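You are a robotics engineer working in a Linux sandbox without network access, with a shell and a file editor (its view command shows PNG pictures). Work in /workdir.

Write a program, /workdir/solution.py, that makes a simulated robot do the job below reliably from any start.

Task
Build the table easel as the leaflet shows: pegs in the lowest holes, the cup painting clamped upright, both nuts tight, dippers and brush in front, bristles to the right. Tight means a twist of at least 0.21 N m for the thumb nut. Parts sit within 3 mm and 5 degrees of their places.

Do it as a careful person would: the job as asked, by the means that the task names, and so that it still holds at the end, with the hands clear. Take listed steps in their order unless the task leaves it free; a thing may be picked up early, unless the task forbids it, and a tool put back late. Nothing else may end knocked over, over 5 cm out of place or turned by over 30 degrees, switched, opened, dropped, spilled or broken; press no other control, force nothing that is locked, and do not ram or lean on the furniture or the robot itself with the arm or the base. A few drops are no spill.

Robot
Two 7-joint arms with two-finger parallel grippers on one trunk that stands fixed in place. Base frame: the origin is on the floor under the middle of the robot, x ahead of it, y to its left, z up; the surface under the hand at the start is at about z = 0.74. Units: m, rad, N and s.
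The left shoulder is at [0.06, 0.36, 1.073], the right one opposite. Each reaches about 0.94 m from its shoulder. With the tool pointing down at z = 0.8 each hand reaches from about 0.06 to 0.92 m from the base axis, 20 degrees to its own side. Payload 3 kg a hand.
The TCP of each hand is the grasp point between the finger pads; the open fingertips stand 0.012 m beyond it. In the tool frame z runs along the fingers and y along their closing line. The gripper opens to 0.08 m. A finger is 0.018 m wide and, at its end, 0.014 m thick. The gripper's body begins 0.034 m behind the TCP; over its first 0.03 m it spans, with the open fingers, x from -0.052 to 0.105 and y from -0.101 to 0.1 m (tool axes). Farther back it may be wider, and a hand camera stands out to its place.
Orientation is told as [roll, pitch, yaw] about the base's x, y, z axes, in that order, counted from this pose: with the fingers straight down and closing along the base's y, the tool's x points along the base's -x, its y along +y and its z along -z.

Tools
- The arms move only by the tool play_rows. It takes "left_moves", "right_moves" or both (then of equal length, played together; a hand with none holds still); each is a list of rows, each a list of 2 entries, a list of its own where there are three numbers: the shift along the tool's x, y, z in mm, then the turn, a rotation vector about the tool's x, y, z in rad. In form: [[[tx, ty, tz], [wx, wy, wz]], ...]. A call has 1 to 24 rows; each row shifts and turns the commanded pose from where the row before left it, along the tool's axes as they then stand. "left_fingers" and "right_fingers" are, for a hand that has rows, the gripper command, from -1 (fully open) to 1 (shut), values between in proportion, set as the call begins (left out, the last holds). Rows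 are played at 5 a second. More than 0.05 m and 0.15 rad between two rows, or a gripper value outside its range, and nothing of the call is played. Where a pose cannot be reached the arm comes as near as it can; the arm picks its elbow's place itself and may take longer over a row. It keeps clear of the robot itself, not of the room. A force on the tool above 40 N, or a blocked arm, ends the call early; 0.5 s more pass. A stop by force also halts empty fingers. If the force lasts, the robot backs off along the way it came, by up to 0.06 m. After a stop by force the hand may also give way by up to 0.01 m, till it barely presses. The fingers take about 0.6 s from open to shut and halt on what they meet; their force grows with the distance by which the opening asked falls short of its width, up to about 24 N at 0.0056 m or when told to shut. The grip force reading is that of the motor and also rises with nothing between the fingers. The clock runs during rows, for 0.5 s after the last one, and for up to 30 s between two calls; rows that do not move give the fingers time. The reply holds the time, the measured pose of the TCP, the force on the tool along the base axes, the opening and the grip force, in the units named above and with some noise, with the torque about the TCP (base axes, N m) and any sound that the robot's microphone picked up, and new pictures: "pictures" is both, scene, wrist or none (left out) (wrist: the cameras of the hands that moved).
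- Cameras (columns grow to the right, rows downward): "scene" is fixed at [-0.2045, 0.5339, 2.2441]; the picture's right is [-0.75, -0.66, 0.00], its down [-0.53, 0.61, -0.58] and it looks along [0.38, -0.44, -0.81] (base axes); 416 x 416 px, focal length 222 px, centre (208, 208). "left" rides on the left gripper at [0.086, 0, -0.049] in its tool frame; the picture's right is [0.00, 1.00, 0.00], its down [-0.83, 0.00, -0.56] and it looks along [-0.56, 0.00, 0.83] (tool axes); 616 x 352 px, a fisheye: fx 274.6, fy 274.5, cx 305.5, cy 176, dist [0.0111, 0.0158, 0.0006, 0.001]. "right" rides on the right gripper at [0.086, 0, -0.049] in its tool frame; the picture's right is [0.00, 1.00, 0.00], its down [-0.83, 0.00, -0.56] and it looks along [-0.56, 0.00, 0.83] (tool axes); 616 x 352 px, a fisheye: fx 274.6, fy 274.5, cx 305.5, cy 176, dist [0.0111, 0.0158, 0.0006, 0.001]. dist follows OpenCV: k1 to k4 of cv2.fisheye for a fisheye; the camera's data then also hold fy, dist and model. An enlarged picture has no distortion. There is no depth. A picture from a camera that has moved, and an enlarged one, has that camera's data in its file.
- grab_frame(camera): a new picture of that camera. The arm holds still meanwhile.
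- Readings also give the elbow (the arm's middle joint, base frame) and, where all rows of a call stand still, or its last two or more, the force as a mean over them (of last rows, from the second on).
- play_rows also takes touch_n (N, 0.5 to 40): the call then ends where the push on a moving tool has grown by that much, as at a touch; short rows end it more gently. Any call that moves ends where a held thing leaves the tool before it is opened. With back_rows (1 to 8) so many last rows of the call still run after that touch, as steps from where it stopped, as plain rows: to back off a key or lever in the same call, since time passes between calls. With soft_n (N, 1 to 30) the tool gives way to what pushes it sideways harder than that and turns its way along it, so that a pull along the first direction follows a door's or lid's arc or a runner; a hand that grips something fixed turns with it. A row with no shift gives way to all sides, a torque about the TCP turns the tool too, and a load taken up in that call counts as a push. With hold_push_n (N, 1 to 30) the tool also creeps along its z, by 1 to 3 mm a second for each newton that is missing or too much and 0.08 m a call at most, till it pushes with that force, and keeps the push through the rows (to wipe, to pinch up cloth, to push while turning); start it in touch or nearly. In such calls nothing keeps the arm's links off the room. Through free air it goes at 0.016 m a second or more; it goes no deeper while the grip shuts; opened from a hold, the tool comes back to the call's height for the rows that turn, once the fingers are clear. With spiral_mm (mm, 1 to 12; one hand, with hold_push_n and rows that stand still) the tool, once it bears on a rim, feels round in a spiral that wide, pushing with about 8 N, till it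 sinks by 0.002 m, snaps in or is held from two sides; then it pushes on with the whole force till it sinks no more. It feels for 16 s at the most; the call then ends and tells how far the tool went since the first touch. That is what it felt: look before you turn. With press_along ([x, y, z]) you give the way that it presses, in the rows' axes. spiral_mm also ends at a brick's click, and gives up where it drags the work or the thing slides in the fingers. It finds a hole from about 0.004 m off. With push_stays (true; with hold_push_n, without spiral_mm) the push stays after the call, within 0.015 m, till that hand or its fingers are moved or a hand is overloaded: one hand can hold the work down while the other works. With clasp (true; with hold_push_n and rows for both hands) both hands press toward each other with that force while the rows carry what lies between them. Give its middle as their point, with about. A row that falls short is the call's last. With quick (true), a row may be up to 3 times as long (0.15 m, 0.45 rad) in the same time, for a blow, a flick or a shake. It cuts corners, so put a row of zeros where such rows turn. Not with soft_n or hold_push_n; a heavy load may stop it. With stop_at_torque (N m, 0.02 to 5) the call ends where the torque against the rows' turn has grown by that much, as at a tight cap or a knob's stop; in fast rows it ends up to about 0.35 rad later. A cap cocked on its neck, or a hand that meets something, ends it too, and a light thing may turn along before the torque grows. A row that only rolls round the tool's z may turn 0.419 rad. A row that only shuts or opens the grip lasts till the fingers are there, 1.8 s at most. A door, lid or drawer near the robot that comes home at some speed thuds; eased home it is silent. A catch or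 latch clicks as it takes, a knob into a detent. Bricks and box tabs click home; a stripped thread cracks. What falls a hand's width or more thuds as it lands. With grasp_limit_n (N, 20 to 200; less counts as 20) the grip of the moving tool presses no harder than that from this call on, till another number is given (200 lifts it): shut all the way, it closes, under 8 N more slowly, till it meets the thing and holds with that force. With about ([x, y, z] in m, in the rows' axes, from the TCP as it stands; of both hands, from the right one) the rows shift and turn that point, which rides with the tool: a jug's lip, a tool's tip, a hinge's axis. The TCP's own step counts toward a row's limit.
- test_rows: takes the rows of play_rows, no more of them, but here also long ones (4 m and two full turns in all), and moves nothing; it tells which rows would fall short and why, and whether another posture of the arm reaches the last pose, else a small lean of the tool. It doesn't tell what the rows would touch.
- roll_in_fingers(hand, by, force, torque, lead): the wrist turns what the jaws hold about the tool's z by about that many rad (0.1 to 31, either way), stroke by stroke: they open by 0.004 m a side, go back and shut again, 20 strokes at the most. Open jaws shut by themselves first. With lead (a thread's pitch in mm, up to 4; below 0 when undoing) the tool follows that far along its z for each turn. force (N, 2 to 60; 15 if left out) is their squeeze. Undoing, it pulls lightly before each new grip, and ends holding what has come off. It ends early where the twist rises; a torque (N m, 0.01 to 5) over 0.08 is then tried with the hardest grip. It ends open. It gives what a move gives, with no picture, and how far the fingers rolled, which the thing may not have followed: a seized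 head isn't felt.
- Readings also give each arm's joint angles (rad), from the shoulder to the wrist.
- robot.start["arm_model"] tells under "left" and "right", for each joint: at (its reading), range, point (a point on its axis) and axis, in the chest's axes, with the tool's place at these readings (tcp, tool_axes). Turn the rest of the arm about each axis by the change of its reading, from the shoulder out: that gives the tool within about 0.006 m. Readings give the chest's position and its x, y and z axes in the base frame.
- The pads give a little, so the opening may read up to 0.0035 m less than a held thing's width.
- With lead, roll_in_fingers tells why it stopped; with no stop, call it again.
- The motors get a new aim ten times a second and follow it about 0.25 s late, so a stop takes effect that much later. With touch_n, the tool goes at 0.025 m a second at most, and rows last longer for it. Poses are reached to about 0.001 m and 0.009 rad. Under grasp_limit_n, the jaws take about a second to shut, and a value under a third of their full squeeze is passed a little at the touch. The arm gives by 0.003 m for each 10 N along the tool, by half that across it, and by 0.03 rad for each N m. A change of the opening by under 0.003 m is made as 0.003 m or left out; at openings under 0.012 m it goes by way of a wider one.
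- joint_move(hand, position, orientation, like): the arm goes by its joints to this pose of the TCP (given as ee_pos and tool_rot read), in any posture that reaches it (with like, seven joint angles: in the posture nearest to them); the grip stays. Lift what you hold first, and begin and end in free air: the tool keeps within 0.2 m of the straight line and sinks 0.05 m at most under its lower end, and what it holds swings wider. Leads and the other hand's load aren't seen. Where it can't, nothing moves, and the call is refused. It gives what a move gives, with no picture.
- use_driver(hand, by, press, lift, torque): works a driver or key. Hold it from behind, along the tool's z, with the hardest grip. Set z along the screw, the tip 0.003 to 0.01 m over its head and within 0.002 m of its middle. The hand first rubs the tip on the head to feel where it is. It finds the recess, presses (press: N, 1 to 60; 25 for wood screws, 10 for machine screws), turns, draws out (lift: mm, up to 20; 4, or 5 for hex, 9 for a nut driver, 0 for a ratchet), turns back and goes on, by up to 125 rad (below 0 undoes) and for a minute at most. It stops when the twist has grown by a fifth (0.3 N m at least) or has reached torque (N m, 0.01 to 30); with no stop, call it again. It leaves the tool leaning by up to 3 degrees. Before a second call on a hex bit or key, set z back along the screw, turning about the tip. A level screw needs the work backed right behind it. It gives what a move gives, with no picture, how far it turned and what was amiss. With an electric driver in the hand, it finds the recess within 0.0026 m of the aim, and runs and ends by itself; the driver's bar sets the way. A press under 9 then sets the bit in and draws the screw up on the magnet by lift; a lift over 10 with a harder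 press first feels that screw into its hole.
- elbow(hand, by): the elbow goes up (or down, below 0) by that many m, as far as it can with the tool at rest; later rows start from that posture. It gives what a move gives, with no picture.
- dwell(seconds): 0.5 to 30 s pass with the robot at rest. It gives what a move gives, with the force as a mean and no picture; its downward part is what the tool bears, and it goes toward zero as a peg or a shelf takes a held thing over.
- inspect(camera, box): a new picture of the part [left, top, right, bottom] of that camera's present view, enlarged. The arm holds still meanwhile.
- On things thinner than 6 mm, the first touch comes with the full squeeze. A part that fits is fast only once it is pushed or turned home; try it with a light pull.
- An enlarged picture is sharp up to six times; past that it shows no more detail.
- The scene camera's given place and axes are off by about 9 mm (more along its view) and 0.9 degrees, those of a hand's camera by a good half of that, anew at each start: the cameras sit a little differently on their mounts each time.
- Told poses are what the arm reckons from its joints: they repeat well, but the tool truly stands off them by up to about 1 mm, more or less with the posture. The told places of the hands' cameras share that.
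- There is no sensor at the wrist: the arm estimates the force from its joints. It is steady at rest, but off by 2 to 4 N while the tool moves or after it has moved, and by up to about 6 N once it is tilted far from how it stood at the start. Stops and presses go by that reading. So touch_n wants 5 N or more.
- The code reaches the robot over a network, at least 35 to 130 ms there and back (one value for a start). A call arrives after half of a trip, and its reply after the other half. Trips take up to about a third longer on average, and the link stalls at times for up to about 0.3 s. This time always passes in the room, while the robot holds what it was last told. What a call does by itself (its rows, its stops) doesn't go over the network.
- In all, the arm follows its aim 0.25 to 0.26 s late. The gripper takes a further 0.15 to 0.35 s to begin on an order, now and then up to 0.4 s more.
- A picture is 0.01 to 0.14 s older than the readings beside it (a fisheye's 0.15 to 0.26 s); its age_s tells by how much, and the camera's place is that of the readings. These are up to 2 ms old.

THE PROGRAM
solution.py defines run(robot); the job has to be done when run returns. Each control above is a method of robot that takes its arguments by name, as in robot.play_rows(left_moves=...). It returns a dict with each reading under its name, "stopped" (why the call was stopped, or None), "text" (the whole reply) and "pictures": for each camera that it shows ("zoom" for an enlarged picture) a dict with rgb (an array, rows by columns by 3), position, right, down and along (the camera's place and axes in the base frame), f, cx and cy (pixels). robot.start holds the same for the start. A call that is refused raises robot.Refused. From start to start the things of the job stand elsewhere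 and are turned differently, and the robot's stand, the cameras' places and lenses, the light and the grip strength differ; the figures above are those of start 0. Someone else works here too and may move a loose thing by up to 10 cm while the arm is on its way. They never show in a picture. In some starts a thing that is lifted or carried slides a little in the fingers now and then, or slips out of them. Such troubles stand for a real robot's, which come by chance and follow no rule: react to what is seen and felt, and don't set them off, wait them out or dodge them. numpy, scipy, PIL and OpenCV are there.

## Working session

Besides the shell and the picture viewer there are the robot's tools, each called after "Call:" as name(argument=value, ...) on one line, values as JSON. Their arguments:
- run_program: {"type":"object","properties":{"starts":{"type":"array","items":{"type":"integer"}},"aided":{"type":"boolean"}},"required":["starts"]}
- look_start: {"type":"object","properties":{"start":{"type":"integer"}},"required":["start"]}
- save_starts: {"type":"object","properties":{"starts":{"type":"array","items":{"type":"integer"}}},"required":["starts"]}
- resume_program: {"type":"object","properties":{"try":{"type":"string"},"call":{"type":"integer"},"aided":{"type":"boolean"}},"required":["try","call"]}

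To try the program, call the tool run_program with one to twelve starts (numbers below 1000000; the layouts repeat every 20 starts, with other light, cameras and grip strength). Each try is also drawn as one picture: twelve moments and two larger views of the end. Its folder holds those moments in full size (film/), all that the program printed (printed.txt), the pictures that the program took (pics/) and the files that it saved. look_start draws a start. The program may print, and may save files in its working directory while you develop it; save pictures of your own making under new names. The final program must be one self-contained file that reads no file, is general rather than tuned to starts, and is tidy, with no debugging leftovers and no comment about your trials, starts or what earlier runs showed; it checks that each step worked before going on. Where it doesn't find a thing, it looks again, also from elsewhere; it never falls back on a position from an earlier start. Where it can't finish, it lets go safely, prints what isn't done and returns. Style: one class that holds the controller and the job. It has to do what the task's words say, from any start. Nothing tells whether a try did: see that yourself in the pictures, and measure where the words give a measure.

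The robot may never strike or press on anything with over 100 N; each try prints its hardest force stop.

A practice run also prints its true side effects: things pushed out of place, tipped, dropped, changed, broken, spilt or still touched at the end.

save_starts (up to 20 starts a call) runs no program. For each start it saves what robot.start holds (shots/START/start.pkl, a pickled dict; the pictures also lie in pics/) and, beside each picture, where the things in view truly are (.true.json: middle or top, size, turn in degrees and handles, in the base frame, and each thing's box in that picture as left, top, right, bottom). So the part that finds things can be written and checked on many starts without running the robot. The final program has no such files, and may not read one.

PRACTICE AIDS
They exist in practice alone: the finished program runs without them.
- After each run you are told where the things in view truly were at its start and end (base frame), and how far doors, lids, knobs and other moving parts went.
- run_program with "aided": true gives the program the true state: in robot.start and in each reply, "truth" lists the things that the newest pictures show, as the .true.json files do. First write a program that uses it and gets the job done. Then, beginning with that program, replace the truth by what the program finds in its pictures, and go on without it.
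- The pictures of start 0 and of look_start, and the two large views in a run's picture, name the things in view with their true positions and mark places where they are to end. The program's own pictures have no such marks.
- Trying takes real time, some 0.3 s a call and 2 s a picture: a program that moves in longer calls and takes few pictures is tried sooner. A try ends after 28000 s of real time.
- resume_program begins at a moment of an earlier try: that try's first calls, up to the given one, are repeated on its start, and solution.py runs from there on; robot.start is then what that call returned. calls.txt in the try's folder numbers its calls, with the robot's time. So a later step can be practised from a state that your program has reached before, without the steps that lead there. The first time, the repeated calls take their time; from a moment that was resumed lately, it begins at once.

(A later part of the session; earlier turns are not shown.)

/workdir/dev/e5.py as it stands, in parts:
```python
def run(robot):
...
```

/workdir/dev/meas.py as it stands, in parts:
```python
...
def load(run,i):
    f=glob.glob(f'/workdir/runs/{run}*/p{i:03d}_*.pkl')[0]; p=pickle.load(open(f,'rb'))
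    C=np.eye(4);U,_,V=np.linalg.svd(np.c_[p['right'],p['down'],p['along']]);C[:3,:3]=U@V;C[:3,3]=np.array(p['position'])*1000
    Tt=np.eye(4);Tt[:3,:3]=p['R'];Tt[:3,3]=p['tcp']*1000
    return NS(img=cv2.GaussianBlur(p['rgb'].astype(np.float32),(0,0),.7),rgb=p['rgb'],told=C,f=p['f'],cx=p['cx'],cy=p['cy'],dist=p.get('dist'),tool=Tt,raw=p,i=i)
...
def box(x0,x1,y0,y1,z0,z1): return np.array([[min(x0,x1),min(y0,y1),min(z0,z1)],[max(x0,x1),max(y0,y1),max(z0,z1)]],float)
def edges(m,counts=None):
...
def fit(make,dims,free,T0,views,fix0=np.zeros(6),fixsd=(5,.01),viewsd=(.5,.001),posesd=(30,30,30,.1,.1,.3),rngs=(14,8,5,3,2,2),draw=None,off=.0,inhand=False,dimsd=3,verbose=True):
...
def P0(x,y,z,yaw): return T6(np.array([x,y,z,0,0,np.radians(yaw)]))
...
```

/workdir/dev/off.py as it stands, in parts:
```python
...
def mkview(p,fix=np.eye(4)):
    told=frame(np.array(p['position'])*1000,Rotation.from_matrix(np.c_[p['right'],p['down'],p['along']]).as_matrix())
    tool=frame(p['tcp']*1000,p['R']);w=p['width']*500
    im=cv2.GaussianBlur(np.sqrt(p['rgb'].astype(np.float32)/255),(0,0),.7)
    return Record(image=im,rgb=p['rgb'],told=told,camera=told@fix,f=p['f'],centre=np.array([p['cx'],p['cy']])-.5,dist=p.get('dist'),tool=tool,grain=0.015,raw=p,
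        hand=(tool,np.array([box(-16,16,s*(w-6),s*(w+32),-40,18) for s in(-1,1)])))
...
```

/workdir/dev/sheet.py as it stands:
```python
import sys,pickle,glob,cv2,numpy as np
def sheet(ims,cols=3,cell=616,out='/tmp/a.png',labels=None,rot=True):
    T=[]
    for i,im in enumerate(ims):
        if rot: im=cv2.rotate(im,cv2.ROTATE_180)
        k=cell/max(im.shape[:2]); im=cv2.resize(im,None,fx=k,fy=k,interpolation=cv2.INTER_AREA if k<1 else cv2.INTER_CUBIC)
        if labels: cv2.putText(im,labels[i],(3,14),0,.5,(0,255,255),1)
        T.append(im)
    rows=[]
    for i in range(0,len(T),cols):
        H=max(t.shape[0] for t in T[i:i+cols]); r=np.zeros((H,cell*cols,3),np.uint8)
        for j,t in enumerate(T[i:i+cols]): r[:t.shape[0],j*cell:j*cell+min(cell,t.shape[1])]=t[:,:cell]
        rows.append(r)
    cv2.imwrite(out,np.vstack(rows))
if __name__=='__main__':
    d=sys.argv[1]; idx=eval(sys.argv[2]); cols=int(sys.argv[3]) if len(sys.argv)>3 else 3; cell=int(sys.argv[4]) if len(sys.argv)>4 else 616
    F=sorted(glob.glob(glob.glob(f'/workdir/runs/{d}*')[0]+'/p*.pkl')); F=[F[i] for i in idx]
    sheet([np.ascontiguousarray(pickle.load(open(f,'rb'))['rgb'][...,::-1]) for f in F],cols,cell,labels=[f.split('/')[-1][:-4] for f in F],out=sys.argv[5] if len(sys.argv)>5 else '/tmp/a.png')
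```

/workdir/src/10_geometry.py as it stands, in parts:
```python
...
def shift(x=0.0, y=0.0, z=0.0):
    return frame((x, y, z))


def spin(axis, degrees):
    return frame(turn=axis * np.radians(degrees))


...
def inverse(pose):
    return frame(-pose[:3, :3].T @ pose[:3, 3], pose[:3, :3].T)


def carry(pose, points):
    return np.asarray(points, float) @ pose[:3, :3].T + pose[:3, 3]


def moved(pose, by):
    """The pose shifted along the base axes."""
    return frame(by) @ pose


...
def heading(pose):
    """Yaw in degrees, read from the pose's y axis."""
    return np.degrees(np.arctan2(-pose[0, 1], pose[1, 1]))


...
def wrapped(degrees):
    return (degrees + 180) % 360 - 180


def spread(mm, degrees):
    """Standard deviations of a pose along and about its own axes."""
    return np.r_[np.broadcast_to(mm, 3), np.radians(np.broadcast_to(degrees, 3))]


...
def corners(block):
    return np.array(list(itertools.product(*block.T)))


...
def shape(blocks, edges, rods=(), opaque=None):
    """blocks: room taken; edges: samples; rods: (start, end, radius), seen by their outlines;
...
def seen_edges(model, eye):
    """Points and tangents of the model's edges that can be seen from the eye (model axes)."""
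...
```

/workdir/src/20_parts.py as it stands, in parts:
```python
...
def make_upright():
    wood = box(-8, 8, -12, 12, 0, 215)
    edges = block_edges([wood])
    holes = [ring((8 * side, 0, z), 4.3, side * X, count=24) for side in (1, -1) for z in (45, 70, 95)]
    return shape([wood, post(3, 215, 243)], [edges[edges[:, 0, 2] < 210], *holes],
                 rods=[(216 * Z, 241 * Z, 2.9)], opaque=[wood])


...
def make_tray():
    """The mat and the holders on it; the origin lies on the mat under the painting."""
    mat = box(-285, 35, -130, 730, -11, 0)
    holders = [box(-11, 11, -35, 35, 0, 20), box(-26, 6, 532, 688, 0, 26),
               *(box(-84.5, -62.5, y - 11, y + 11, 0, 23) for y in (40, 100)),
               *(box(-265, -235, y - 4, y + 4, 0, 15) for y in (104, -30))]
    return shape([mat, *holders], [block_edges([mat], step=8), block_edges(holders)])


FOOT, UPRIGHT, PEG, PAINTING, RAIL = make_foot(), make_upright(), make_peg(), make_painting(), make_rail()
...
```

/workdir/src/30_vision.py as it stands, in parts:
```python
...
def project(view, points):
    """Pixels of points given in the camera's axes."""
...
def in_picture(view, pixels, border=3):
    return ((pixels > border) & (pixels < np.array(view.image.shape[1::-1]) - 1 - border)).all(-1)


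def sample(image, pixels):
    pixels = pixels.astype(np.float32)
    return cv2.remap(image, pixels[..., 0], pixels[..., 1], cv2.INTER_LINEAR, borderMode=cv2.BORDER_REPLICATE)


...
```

View /tmp/a.png

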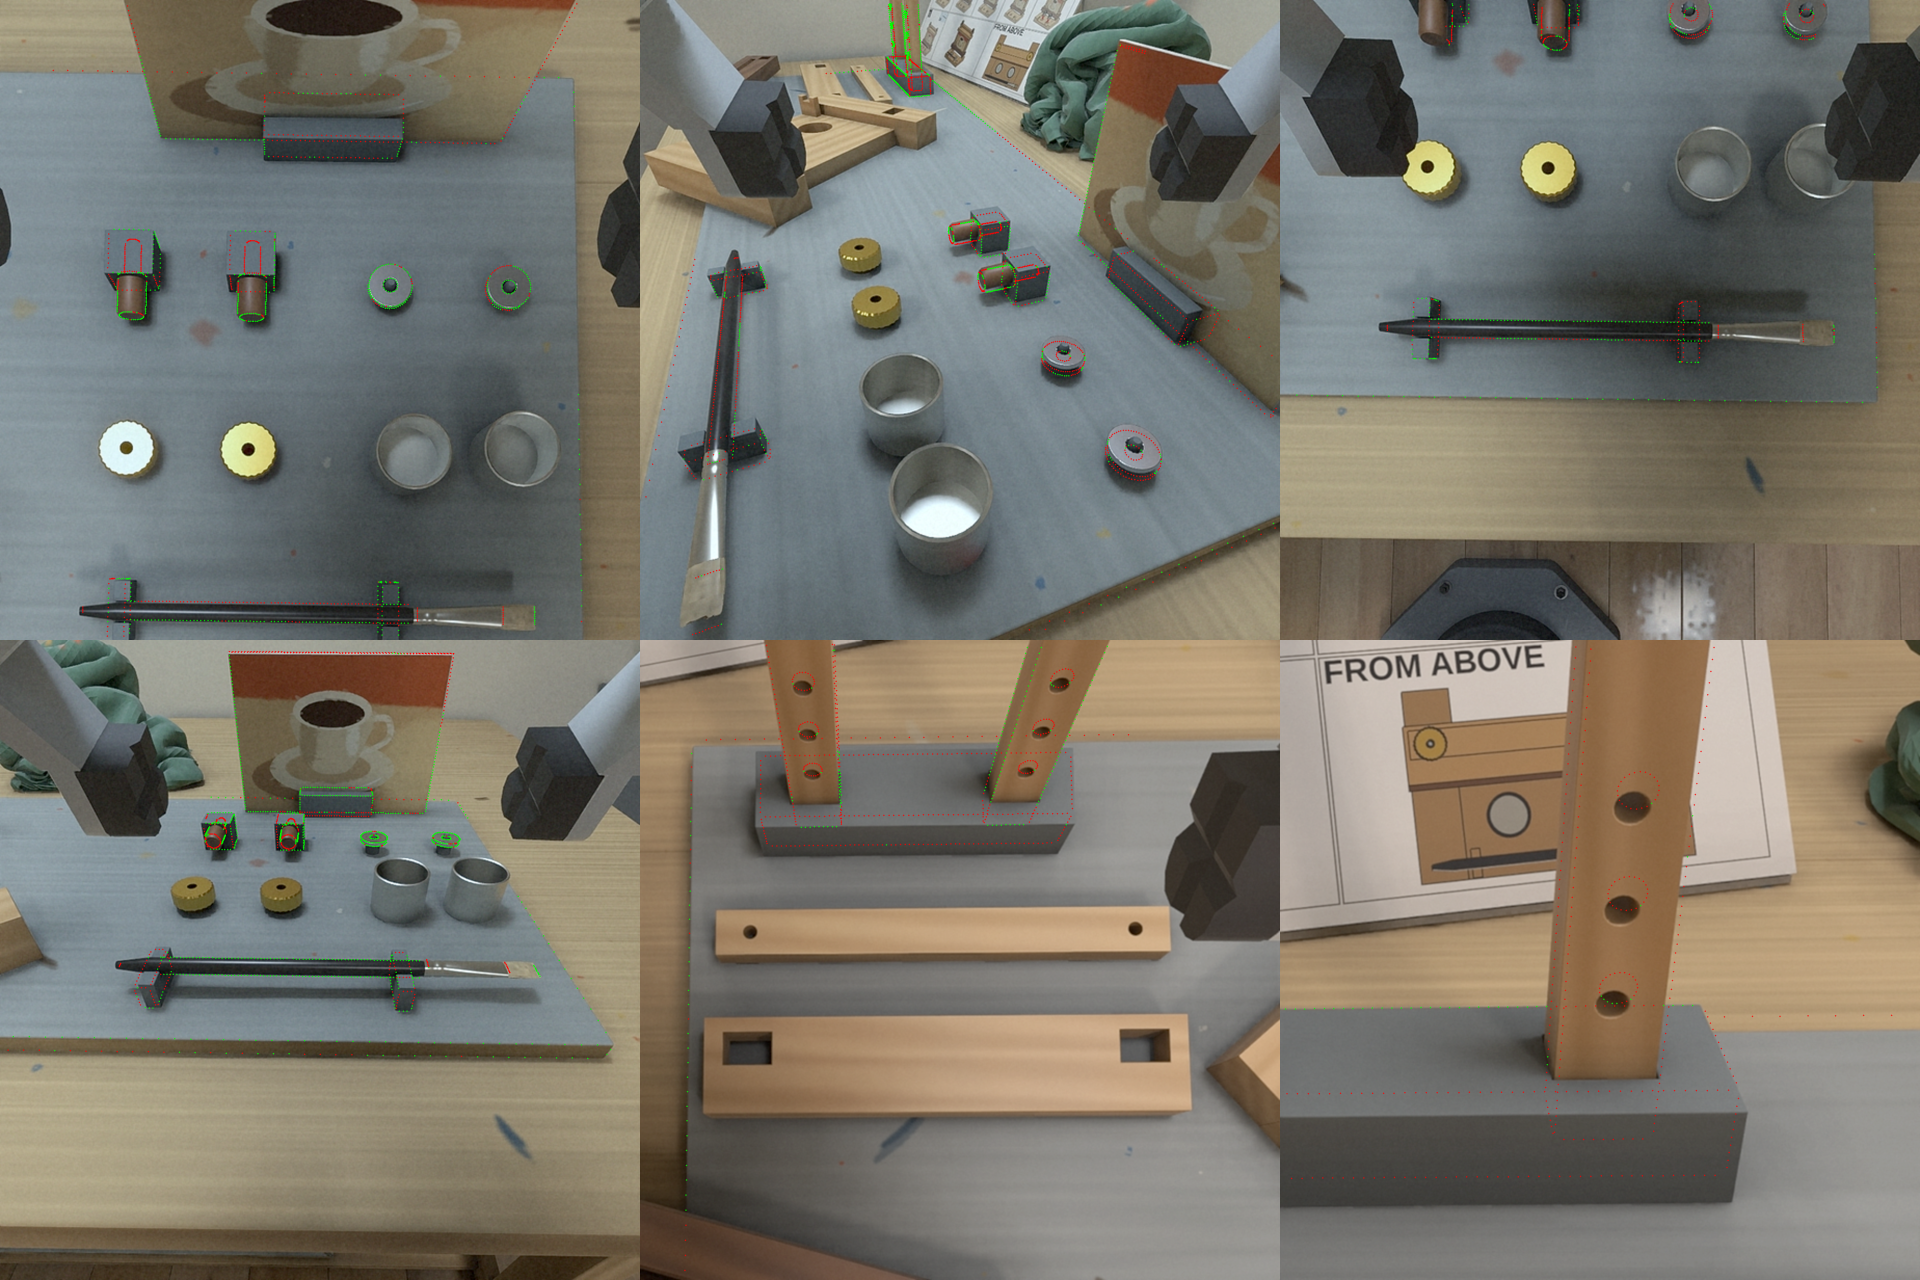

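```bash
cd /workdir; cat > /tmp/t.py <<'E'
import sys;sys.path.insert(0,'/workdir/dev')
from meas import *
from sheet import sheet
FR=np.array([3.95,5.81,1.22,.0036,.0032,-.007]);FL=np.array([4.5,1.4,7.2,-.003,.0103,.0118])
T=P0(886,-195,752,0)
D=[]
def rack(d):
    ups=[box(d.ux-8,d.ux+8,y-12,y+12,d.h,214) for y in(d.uy,d.uy+100)]
    return dict(pos=[box(d.x0,d.x1,d.y0,d.y1,0,d.h)]+ups,circ=[((d.ux-8,y,z+d.hz),d.hr,0) for y in(d.uy,d.uy+100) for z in(0,25,50)])
V=[load('005',i) for i in(39,41,43,45,46,47,48,49,50,51)]
fit(rack,dict(x0=-29,x1=11,y0=535,y1=685,h=26,ux=-8,uy=560,hz=49,hr=4.2),'x0 x1 y0 y1 h ux uy hz hr'.split(),T,V,fix0=FL,fixsd=(.3,.0005),viewsd=(.7,.003),posesd=(.01,.01,.01,1e-5,1e-5,.005),draw=D,off=-.5)
def blocks(d):
    return dict(pos=[box(d.x0,d.x1,y-d.w,y+d.w,0,d.h) for y in(d.y,d.y+60)]+[box(-d.sx+d.s0,d.sx+d.s0,-d.sy,d.sy,0,d.sh),box(d.s0-2,d.s0+2,-90,90,0,130)]+[box(d.rx-d.ra,d.rx+d.ra,y-d.rb,y+d.rb,0,d.rh) for y in(d.r1,d.r2)],
       circ=[((d.wx,y,d.wz),d.wr,2) for y in(d.wy,d.wy-60)])
V=[load('005',i) for i in(11,12,13,16,17,18,19,22,23,24,25,28,29,30,31,34,35,36,37)]
fit(blocks,dict(x0=-84.5,x1=-62.5,w=11,h=23,y=40,s0=0,sx=11,sy=35,sh=20,rx=-250,ra=15,rb=4,rh=15,r1=102,r2=-30,wx=-85,wy=-30,wz=13,wr=11),'x0 x1 w h y s0 sx sy sh rx ra rb rh r1 r2 wx wy wz wr'.split(),T,V,fix0=FR,fixsd=(.3,.0005),viewsd=(.7,.003),posesd=(.3,.3,.01,1e-5,1e-5,.005),draw=D,off=-.5)
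def mat(d): return dict(pos=[box(d.x0,d.x1,d.y0,730,-d.t,0)],occ=[box(-3,3,-92,92,0,132)])
fit(mat,dict(x0=-285,x1=35,y0=-130,t=11),'x0 x1 y0 t'.split(),T,[load('005',i) for i in(11,17,23,29,35,36,37)],fix0=FR,fixsd=(.3,.0005),viewsd=(.3,.001),posesd=(.01,.01,.01,1e-5,1e-5,.005),off=-.5)
sheet([D[i] for i in(0,4,5,10,18,22,23,27)],4,480)
E
python3 /tmp/t.py
```

```text
[(39, 731, 0.92, 0.13), (41, 792, 0.92, 0.13), (43, 276, 0.97, 0.1), (45, 373, 0.93, 0.09), (46, 997, 0.92, 0.2), (47, 419, 0.77, 0.34), (48, 37, 0.78, 0.46), (49, 1046, 0.95, 0.22), (50, 440, 0.8, 0.32), (51, 50, 0.6, 0.43)]
x0=-30.61±0.71  x1=9.49±0.71  y0=529.93±0.38  y1=689.79±0.38  h=27.48±0.03  ux=-10.82±0.70  uy=559.80±0.37  hz=49.17±0.05  hr=3.56±0.01
pose [ 886. -195.  752.] [ 0.   -0.   -0.21] fix [ 4.59  1.5   7.48 -2.34  9.57 10.76] ± [0.26 0.22 0.23 0.45 0.47 0.46]
[(11, 543, 0.78, 0.26), (12, 115, 0.54, 0.43), (13, 48, 0.79, 0.38), (16, 592, 0.87, 0.27), (17, 734, 0.74, 0.25), (18, 133, 0.56, 0.36), (19, 90, 0.68, 0.4), (22, 597, 0.76, 0.26), (23, 567, 0.78, 0.26), (24, 147, 0.56, 0.47), (25, 70, 0.59, 0.43), (28, 475, 0.86, 0.16), (29, 564, 0.9, 0.2), (30, 124, 0.64, 0.32), (31, 109, 0.8, 0.3), (34, 417, 0.92, 0.18), (35, 195, 0.59, 0.3), (36, 731, 0.88, 0.22), (37, 126, 0.61, 0.4)]
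x0=-84.89±0.36  x1=-62.95±0.36  w=11.93±0.01  h=24.04±0.03  y=40.19±0.03  s0=0.60±0.36  sx=13.91±0.04  sy=35.03±0.03  sh=21.31±0.03  rx=-250.66±0.36  ra=14.92±0.03  rb=3.87±0.03  rh=16.86±0.10  r1=100.18±0.08  r2=-30.51±0.10  wx=-85.08±0.36  wy=-30.19±0.04  wz=13.14±0.05  wr=10.85±0.01
pose [ 885.99 -194.65  752.  ] [ 0.    0.   -0.44] fix [ 3.86  5.69  1.47  3.73  3.1  -7.08] ± [0.2  0.18 0.17 0.42 0.44 0.45]
[(11, 88, 0.98, 0.13), (17, 102, 0.85, 0.16), (23, 479, 0.76, 0.18), (29, 177, 0.92, 0.11), (35, 156, 0.98, 0.12), (36, 347, 0.92, 0.18), (37, 315, 0.54, 0.57)]
x0=-285.27±0.22  x1=35.62±0.41  y0=-129.10±0.28  t=14.44±0.10
pose [ 886. -195.  752.] [ 0.  -0.  -0.4] fix [ 4.05  5.55  1.47  3.39  3.36 -7.43] ± [0.19 0.18 0.27 0.38 0.41 0.46]
```

View /tmp/a.png

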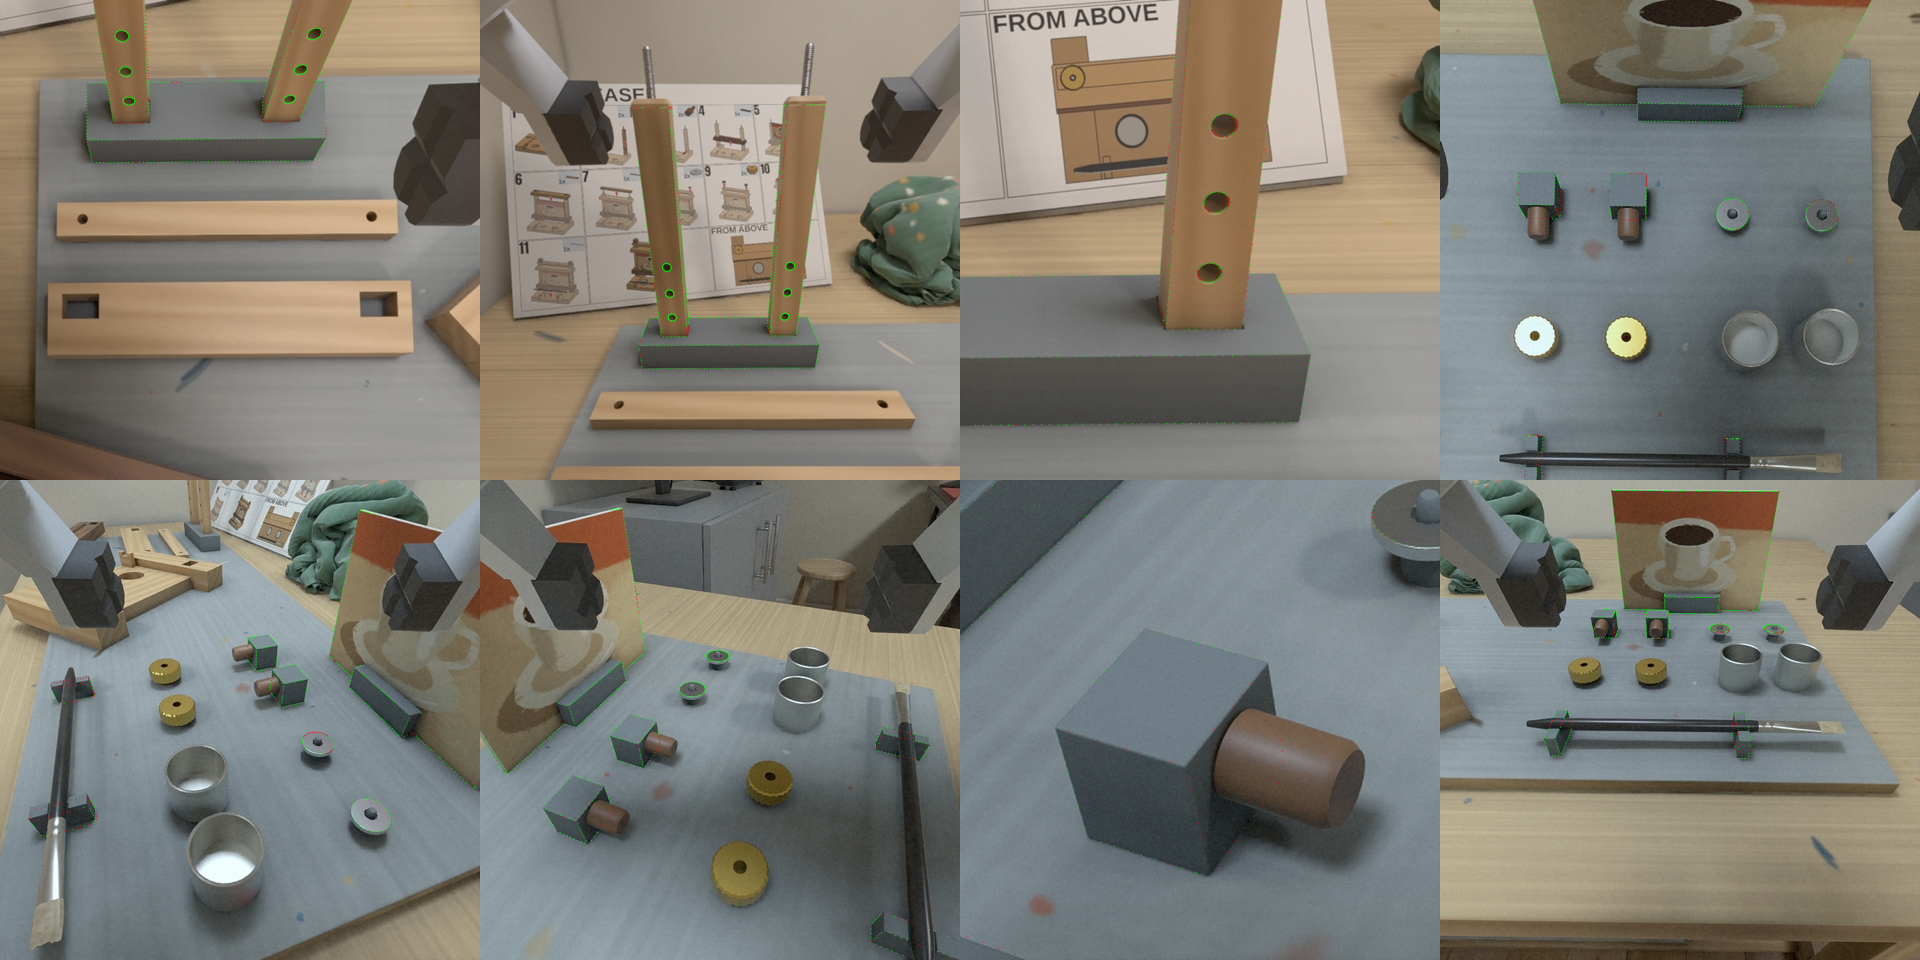

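```bash
cd /workdir; python3 - <<'E'
import re
s=open('src/20_parts.py').read()
s=s.replace("""    mat = box(-285, 35, -130, 730, -11, 0)
    holders = [box(-11, 11, -35, 35, 0, 20), box(-26, 6, 532, 688, 0, 26),
               *(box(-84.5, -62.5, y - 11, y + 11, 0, 23) for y in (40, 100)),
               *(box(-265, -235, y - 4, y + 4, 0, 15) for y in (104, -30))]""","""    mat = box(-285, 35, -130, 730, -12, 0)
    holders = [box(-14, 14, -35, 35, 0, 21.5), box(-30, 10, 530, 690, 0, 28),
               *(box(-85, -63, y - 12, y + 12, 0, 24) for y in (40, 100)),
               *(box(-265, -235, y - 4, y + 4, 0, 17) for y in (100, -30))]""")
s=s.replace("4.3, side * X","3.9, side * X")
open('src/20_parts.py','w').write(s)
E
cat > src/31_search.py <<'E'


def edge_maps(view, low, size, cell, height, slack):
    """Seen from above on a level at that height: where edges of each of 8 directions run."""
    grid = np.stack(np.broadcast_arrays(*np.meshgrid(*(low[i] + cell * np.arange(size[i]) for i in (0, 1)),
                                                     indexing='ij'), height), -1)
    pixels = project(view, carry(inverse(view.camera), grid))
    plan = cv2.GaussianBlur(sample(view.image, pixels), (0, 0), 0.7)
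    dx, dy = np.gradient(plan, axis=(0, 1))
    cosine, sine = (dx * dx - dy * dy).sum(2), 2 * (dx * dy).sum(2)
    power = np.hypot(cosine, sine) + (0.6 * view.grain) ** 2
    seen, maps = in_picture(view, pixels), []
    for twice in np.arange(8) * np.pi / 4:
        match = np.clip(-(cosine * np.cos(twice) + sine * np.sin(twice)) / power, 0, 1) ** 3
        match = cv2.dilate(match.astype(np.float32), np.ones((slack, slack)))
        maps.append(np.where(seen, match - 0.5 * cv2.blur(match, (15, 15)), 0.15).astype(np.float32))
    return maps


def search(model, rest, yaws, view, centre, reach, count=6):
    """Likely poses of a model that lies as `rest`, turned by one of the yaws, within reach (x, y) of centre."""
    radius = np.linalg.norm(carry(rest, corners(model.bounds))[:, :2], axis=1).max()
    cell = 2.0 if radius > 60 else 0.8
    rim, span = int(radius / cell) + 2, (np.broadcast_to(reach, 2) / cell).astype(int) * 2
    low, maps = centre[:2] - (span / 2 + rim) * cell, {}
    best, best_yaw = np.zeros(span // 2, np.float32), np.zeros(span // 2)
    for yaw in yaws:
        pose = spin(Z, yaw) @ rest
        points, tangents = seen_edges(model, carry(inverse(moved(pose, centre * (1, 1, 0))), view.camera[:3, 3]))
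        points, tangents = carry(pose, points), tangents @ pose[:3, :3].T
        level = np.flatnonzero(np.abs(tangents[:, 2]) < 0.5)
        level = level[np.linspace(0, len(level) - 1, min(len(level), 160)).astype(int)]
        total = np.zeros_like(best)
        for (x, y, z), tangent in zip(points[level], tangents[level]):
            layer = round(z / (2 * cell)) * 2 * cell
            if layer not in maps:
                maps[layer] = edge_maps(view, low, span + 2 * rim, cell, layer, 3)
            i, j = rim + round(x / cell), rim + round(y / cell)
            direction = round(np.arctan2(tangent[1], tangent[0]) * 8 / np.pi) % 8
            total += maps[layer][direction][i:i + span[0]:2, j:j + span[1]:2]
        total /= max(len(level), 1)
        best_yaw[total > best] = yaw
        best = np.maximum(best, total)
    peaks = np.argwhere(best == cv2.dilate(best, np.ones((5, 5))))
    peaks = peaks[np.argsort(-best[tuple(peaks.T)])[:count]]
    return [shift(*(low + (rim + 2 * peak) * cell)) @ spin(Z, best_yaw[tuple(peak)]) @ rest for peak in peaks]
E
cat >> dev/off.py <<'E'
def shot(s,h):
    st=pickle.load(open(f'/workdir/shots/{s}/start.pkl','rb'));p=dict(st['pictures'][h])
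    p['tcp']=np.array(st[h+'_ee_pos']);p['R']=Rotation.from_euler('xyz',st[h+'_tool_rot']).as_matrix()@np.diag([-1.,1,-1]);p['width']=.08
    return mkview(p)
def truth(s):
    out={}
    for h in('scene','left','right'):
        for t in json.load(open(f'/workdir/shots/{s}/pics/000_{h}.true.json'))['things']: out[(t['name'],tuple(t['centre']))]=t
    return list(out.values())
E
cat > /tmp/t.py <<'E'
exec(open('/workdir/dev/off.py').read())
for s in range(20):
    tr=truth(s);ft=[t for t in tr if t['name']=='easel foot'][0]
    line_=f'{s:2d} '
    for h in('left','right'):
        v=shot(s,h);t0=time.time()
        C=search(FOOT,shift(z=752),range(0,360,4),v,np.array([720,50,0.]),(220,320))
        t1=time.time()
        R=[fit(FOOT,c,[v],spread(8,2.5)) for c in C];k=int(np.argmax([r.score for r in R]));r=R[k]
        line_+=f"| {h} k={k} d={r.pose[:2,3]-np.array(ft['centre'][:2])*1000} dz={r.pose[2,3]-752:.0f} dyaw={wrapped(heading(r.pose)-ft['yaw']-90):.0f} sc={np.sort([r.score for r in R])[::-1][:3]} t={t1-t0:.1f},{time.time()-t1:.1f} "
    print(line_)
E
python3 /tmp/t.py
```

```text
 0 | left k=0 d=[-5.7  -7.21] dz=6 dyaw=-0 sc=[0.85 0.52 0.52] t=0.7,0.5 | right k=0 d=[-0.92 -1.87] dz=-1 dyaw=-1 sc=[0.84 0.51 0.45] t=0.7,0.5 
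 1 | left k=0 d=[-1.45 -0.73] dz=-1 dyaw=0 sc=[0.84 0.62 0.44] t=0.7,0.5 | right k=0 d=[10.11 -7.33] dz=-9 dyaw=0 sc=[0.83 0.83 0.47] t=0.7,0.6 
 2 | left k=0 d=[0.63 3.05] dz=11 dyaw=0 sc=[0.81 0.52 0.36] t=0.7,0.5 | right k=1 d=[-2.37 -3.01] dz=-6 dyaw=0 sc=[0.79 0.79 0.44] t=0.6,0.4 
 3 | left k=0 d=[ 9.25 -2.67] dz=-7 dyaw=-0 sc=[0.77 0.5  0.42] t=0.6,0.5 | right k=0 d=[-10.73   3.46] dz=4 dyaw=1 sc=[0.79 0.48 0.46] t=0.6,0.4 
 4 | left k=0 d=[ 5.42 -2.43] dz=-0 dyaw=-0 sc=[0.81 0.49 0.43] t=0.5,0.4 | right k=0 d=[10.25  3.33] dz=-5 dyaw=-1 sc=[0.82 0.82 0.58] t=0.6,0.5 
 5 | left k=0 d=[-7.02 -3.84] dz=4 dyaw=-1 sc=[0.73 0.44 0.41] t=0.6,0.5 | right k=0 d=[0.37 0.01] dz=5 dyaw=1 sc=[0.81 0.48 0.42] t=0.6,0.5 
 6 | left k=0 d=[5.26 0.57] dz=-2 dyaw=0 sc=[0.86 0.53 0.46] t=0.6,0.4 | right k=0 d=[-2.12  0.5 ] dz=-0 dyaw=0 sc=[0.76 0.49 0.41] t=0.6,0.4 
 7 | left k=0 d=[ 0.58 -5.69] dz=-0 dyaw=-0 sc=[0.82 0.53 0.44] t=0.5,0.4 | right k=0 d=[-8.02  1.81] dz=8 dyaw=0 sc=[0.8  0.47 0.42] t=0.5,0.4 
 8 | left k=0 d=[2.32 3.82] dz=-8 dyaw=-1 sc=[0.87 0.54 0.44] t=0.5,0.5 | right k=0 d=[-2.35 -3.43] dz=-9 dyaw=1 sc=[0.78 0.52 0.45] t=0.5,0.4 
 9 | left k=0 d=[ 4.56 -4.62] dz=2 dyaw=-1 sc=[0.78 0.46 0.41] t=0.6,0.5 | right k=0 d=[ 2.57 -8.23] dz=-2 dyaw=-1 sc=[0.79 0.49 0.43] t=0.6,0.4 
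10 | left k=0 d=[-0.53  0.48] dz=-8 dyaw=1 sc=[0.76 0.51 0.42] t=0.6,0.5 | right k=2 d=[ 2.54 -0.62] dz=-1 dyaw=0 sc=[0.8  0.79 0.51] t=0.6,0.4 
11 | left k=2 d=[0.38 0.38] dz=1 dyaw=-0 sc=[0.82 0.81 0.54] t=0.5,0.4 | right k=0 d=[0.19 7.14] dz=-3 dyaw=-0 sc=[0.72 0.43 0.42] t=0.5,0.5 
12 | left k=0 d=[-4.7   6.42] dz=-0 dyaw=-0 sc=[0.85 0.51 0.48] t=0.6,0.5 | right k=0 d=[-1.6   4.33] dz=-0 dyaw=0 sc=[0.8  0.5  0.43] t=0.6,0.4 
13 | left k=0 d=[-0.86 -2.05] dz=-12 dyaw=1 sc=[0.81 0.47 0.47] t=0.6,0.5 | right k=0 d=[-2.93 -4.93] dz=2 dyaw=-0 sc=[0.79 0.53 0.5 ] t=0.5,0.4 
14 | left k=0 d=[ 3.12 -3.6 ] dz=0 dyaw=-1 sc=[0.86 0.55 0.4 ] t=0.5,0.5 | right k=0 d=[ 4.4  -0.14] dz=8 dyaw=-0 sc=[0.77 0.53 0.47] t=0.5,0.5 
15 | left k=0 d=[-5.27  1.7 ] dz=5 dyaw=0 sc=[0.78 0.49 0.39] t=0.6,0.5 | right k=0 d=[-1.88  1.95] dz=1 dyaw=1 sc=[0.84 0.52 0.52] t=0.6,0.5 
16 | left k=0 d=[-5.56  2.15] dz=8 dyaw=-0 sc=[0.78 0.48 0.33] t=0.7,0.5 | right k=0 d=[-6.73 -2.74] dz=8 dyaw=-1 sc=[0.82 0.53 0.53] t=0.7,0.5 
17 | left k=0 d=[-2.07 -6.4 ] dz=-3 dyaw=-0 sc=[0.82 0.51 0.46] t=0.6,0.5 | right k=0 d=[0.35 5.72] dz=2 dyaw=-0 sc=[0.75 0.53 0.52] t=0.7,0.5 
18 | left k=0 d=[-1.9   0.36] dz=3 dyaw=0 sc=[0.7  0.52 0.47] t=0.7,0.6 | right k=0 d=[ 3.6 -6.1] dz=-3 dyaw=1 sc=[0.76 0.47 0.44] t=0.6,0.5 
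19 | left k=0 d=[0.8  2.79] dz=8 dyaw=-0 sc=[0.7  0.7  0.45] t=0.6,0.5 | right k=0 d=[3.49 2.95] dz=7 dyaw=-1 sc=[0.87 0.54 0.54] t=0.6,0.5 
```

```bash
cd /workdir; cat > /tmp/t.py <<'E'
exec(open('/workdir/dev/off.py').read())
def group(items):
    blocks=[];edges=[];rods=[]
    for m,T in items:
        blocks+=[np.sort(carry(T,b),0) for b in m.opaque]; e=m.edges.copy(); e[:,0]=carry(T,e[:,0]); edges.append(e); rods+=[(carry(T,a),carry(T,b),r) for a,b,r in m.rods]
    return shape(blocks,edges,rods)
for s in range(20):
    tr=truth(s);g=lambda n:[t for t in tr if n in t['name']]
    line_=f'{s:2d} '
    v=shot(s,'right');t0=time.time();pt=g('painting')[0]
    C=search(TRAY,shift(z=752),np.arange(-15,15.1,1),v,np.array([870,-280,0.]),(130,220))
    cover=lambda c:[(c,PAINTING.blocks)]
    R=[fit(TRAY,c,[v],spread(8,1.5),cover(c)) for c in C];k=int(np.argmax([r.score for r in R]));r=R[k]
    line_+=f"tray k={k} d={r.pose[:2,3]-np.array(pt['centre'][:2])*1000} dyaw={wrapped(heading(r.pose)-pt['yaw']-90):.0f} sc={np.sort([r.score for r in R])[::-1][:3]} t={time.time()-t0:.1f}"
    print(line_);line_='     '
    v=shot(s,'left')
    for n,m in(('ledge',LEDGE),('clamp',CLAMP),('rail',RAIL)):
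        t=g(n)[0];t0=time.time()
        C=search(m,shift(z=750),range(0,360,3),v,np.array([700,380,0.]),(200,200),8)
        C+=[c@spin(Z,180) for c in C[:3]]
        R=[fit(m,c,[v],spread(6,(8,3,2))) for c in C];k=int(np.argmax([r.score for r in R]));r=R[k]
        line_+=f"{n} k={k} d={np.linalg.norm(r.pose[:2,3]-np.array(t['centre'][:2])*1000):.0f} dyaw={wrapped(heading(r.pose)-t['yaw']-90):.0f} sc={np.sort([r.score for r in R])[::-1][:4]} t={time.time()-t0:.1f} | "
    print(line_)
E
python3 /tmp/t.py
```

```text
 0 tray k=0 d=[-4.91 -5.95] dyaw=-1 sc=[0.75 0.75 0.73] t=2.2
     ledge k=0 d=602 dyaw=-15 sc=[0.82 0.64 0.64 0.63] t=1.5 | clamp k=0 d=8 dyaw=1 sc=[0.86 0.79 0.79 0.71] t=1.2 | rail k=0 d=7 dyaw=-177 sc=[0.92 0.91 0.67 0.67] t=1.1 | 
 1 tray k=0 d=[10.32 -7.24] dyaw=0 sc=[0.78 0.78 0.46] t=2.1
     ledge k=0 d=539 dyaw=-172 sc=[0.82 0.82 0.63 0.63] t=1.5 | clamp k=1 d=2 dyaw=0 sc=[0.87 0.8  0.67 0.66] t=1.1 | rail k=0 d=2 dyaw=2 sc=[0.92 0.91 0.61 0.6 ] t=1.0 | 
 2 tray k=0 d=[-2.81 -3.16] dyaw=-0 sc=[0.76 0.76 0.45] t=2.0
     ledge k=0 d=515 dyaw=18 sc=[0.72 0.6  0.6  0.6 ] t=1.3 | clamp k=0 d=3 dyaw=1 sc=[0.83 0.76 0.75 0.75] t=1.1 | rail k=7 d=4 dyaw=3 sc=[0.88 0.86 0.86 0.79] t=1.0 | 
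 3 tray k=0 d=[-5.59  6.17] dyaw=1 sc=[0.78 0.77 0.76] t=2.0
     ledge k=0 d=578 dyaw=4 sc=[0.7  0.58 0.57 0.57] t=1.4 | clamp k=0 d=9 dyaw=-0 sc=[0.86 0.8  0.68 0.62] t=1.1 | rail k=0 d=10 dyaw=3 sc=[0.92 0.92 0.72 0.6 ] t=1.0 | 
 4 tray k=0 d=[9.51 1.47] dyaw=-0 sc=[0.75 0.46 0.45] t=1.9
     ledge k=0 d=581 dyaw=-180 sc=[0.74 0.67 0.64 0.62] t=1.4 | clamp k=0 d=8 dyaw=0 sc=[0.85 0.78 0.71 0.69] t=1.2 | rail k=8 d=15 dyaw=3 sc=[0.93 0.93 0.91 0.69] t=1.1 | 
 5 tray k=0 d=[2.62 1.03] dyaw=1 sc=[0.78 0.78 0.78] t=2.1
     ledge k=0 d=561 dyaw=-175 sc=[0.74 0.59 0.57 0.56] t=1.5 | clamp k=0 d=4 dyaw=1 sc=[0.84 0.79 0.7  0.69] t=1.3 | rail k=1 d=5 dyaw=0 sc=[0.84 0.84 0.63 0.61] t=1.1 | 
 6 tray k=2 d=[-1.02  0.84] dyaw=-0 sc=[0.71 0.7  0.7 ] t=2.1
     ledge k=0 d=579 dyaw=3 sc=[0.86 0.74 0.73 0.72] t=1.3 | clamp k=0 d=12 dyaw=2 sc=[0.9  0.87 0.87 0.71] t=1.1 | rail k=8 d=7 dyaw=1 sc=[0.92 0.91 0.73 0.73] t=1.0 | 
 7 tray k=0 d=[-7.05  2.16] dyaw=0 sc=[0.76 0.76 0.75] t=2.0
     ledge k=0 d=613 dyaw=147 sc=[0.81 0.62 0.6  0.6 ] t=1.4 | clamp k=0 d=6 dyaw=1 sc=[0.89 0.82 0.78 0.7 ] t=1.1 | rail k=3 d=5 dyaw=-174 sc=[0.8  0.71 0.71 0.7 ] t=1.0 | 
 8 tray k=1 d=[ 0.63 -1.99] dyaw=1 sc=[0.74 0.74 0.44] t=2.1
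     ledge k=0 d=520 dyaw=-0 sc=[0.83 0.83 0.6  0.6 ] t=1.4 | clamp k=0 d=7 dyaw=-0 sc=[0.88 0.81 0.69 0.67] t=1.2 | rail k=0 d=8 dyaw=-179 sc=[0.92 0.92 0.92 0.72] t=1.1 | 
 9 tray k=0 d=[ 1.22 -9.38] dyaw=-0 sc=[0.7  0.69 0.48] t=2.1
     ledge k=0 d=495 dyaw=170 sc=[0.86 0.76 0.74 0.72] t=1.3 | clamp k=9 d=14 dyaw=3 sc=[0.92 0.92 0.88 0.87] t=1.1 | rail k=0 d=19 dyaw=0 sc=[0.91 0.91 0.71 0.71] t=1.0 | 
10 tray k=3 d=[ 1.06 -3.69] dyaw=-1 sc=[0.78 0.78 0.77] t=2.0
     ledge k=0 d=485 dyaw=170 sc=[0.74 0.58 0.57 0.57] t=1.3 | clamp k=10 d=1 dyaw=1 sc=[0.82 0.82 0.76 0.75] t=1.1 | rail k=0 d=3 dyaw=2 sc=[0.9  0.89 0.62 0.62] t=1.1 | 
11 tray k=1 d=[0.24 6.81] dyaw=0 sc=[0.77 0.76 0.5 ] t=2.2
     ledge k=0 d=449 dyaw=98 sc=[0.86 0.61 0.6  0.59] t=1.4 | clamp k=0 d=7 dyaw=1 sc=[0.81 0.74 0.68 0.62] t=1.2 | rail k=0 d=7 dyaw=2 sc=[0.93 0.93 0.7  0.66] t=1.0 | 
12 tray k=1 d=[0.53 5.15] dyaw=0 sc=[0.72 0.71 0.46] t=2.0
     ledge k=0 d=557 dyaw=-162 sc=[0.82 0.74 0.62 0.58] t=1.4 | clamp k=0 d=8 dyaw=0 sc=[0.89 0.83 0.77 0.75] t=1.1 | rail k=8 d=8 dyaw=1 sc=[0.93 0.93 0.64 0.63] t=1.1 | 
13 tray k=0 d=[-4.91 -5.92] dyaw=0 sc=[0.86 0.85 0.84] t=2.0
     ledge k=0 d=517 dyaw=1 sc=[0.83 0.59 0.58 0.52] t=1.4 | clamp k=0 d=4 dyaw=0 sc=[0.81 0.73 0.73 0.7 ] t=1.2 | rail k=4 d=2 dyaw=-178 sc=[0.92 0.92 0.91 0.73] t=1.1 | 
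14 tray k=0 d=[ 3.3  -2.05] dyaw=-0 sc=[0.76 0.76 0.39] t=2.1
     ledge k=9 d=501 dyaw=167 sc=[0.87 0.86 0.66 0.64] t=1.5 | clamp k=0 d=10 dyaw=2 sc=[0.83 0.76 0.72 0.65] t=1.3 | rail k=0 d=8 dyaw=-178 sc=[0.92 0.92 0.72 0.7 ] t=1.1 | 
15 tray k=1 d=[0.36 2.04] dyaw=0 sc=[0.83 0.83 0.81] t=2.1
     ledge k=0 d=523 dyaw=0 sc=[0.68 0.62 0.6  0.57] t=1.4 | clamp k=0 d=3 dyaw=1 sc=[0.86 0.8  0.76 0.75] t=1.2 | rail k=8 d=3 dyaw=2 sc=[0.92 0.92 0.78 0.77] t=1.0 | 
16 tray k=0 d=[-8.01 -3.64] dyaw=-0 sc=[0.75 0.74 0.39] t=2.0
     ledge k=0 d=619 dyaw=-178 sc=[0.64 0.57 0.57 0.54] t=1.5 | clamp k=0 d=5 dyaw=1 sc=[0.75 0.71 0.7  0.67] t=1.2 | rail k=0 d=4 dyaw=-177 sc=[0.93 0.93 0.73 0.72] t=1.1 | 
17 tray k=0 d=[0.63 4.19] dyaw=-0 sc=[0.73 0.72 0.41] t=2.1
     ledge k=0 d=554 dyaw=-25 sc=[0.86 0.71 0.69 0.67] t=1.4 | clamp k=10 d=6 dyaw=1 sc=[0.9  0.9  0.83 0.82] t=1.1 | rail k=1 d=8 dyaw=-180 sc=[0.91 0.91 0.79 0.73] t=1.0 | 
18 tray k=0 d=[ 5.03 -5.3 ] dyaw=1 sc=[0.71 0.7  0.7 ] t=2.0
     ledge k=0 d=569 dyaw=-21 sc=[0.78 0.67 0.66 0.64] t=1.3 | clamp k=0 d=9 dyaw=-0 sc=[0.9  0.87 0.86 0.72] t=1.1 | rail k=0 d=18 dyaw=179 sc=[0.91 0.91 0.75 0.71] t=1.0 | 
19 tray k=0 d=[4.18 2.08] dyaw=-0 sc=[0.76 0.74 0.46] t=2.1
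     ledge k=0 d=494 dyaw=24 sc=[0.79 0.63 0.6  0.6 ] t=1.4 | clamp k=0 d=13 dyaw=1 sc=[0.84 0.84 0.82 0.82] t=1.1 | rail k=8 d=15 dyaw=180 sc=[0.85 0.85 0.84 0.73] t=1.0 | 
```

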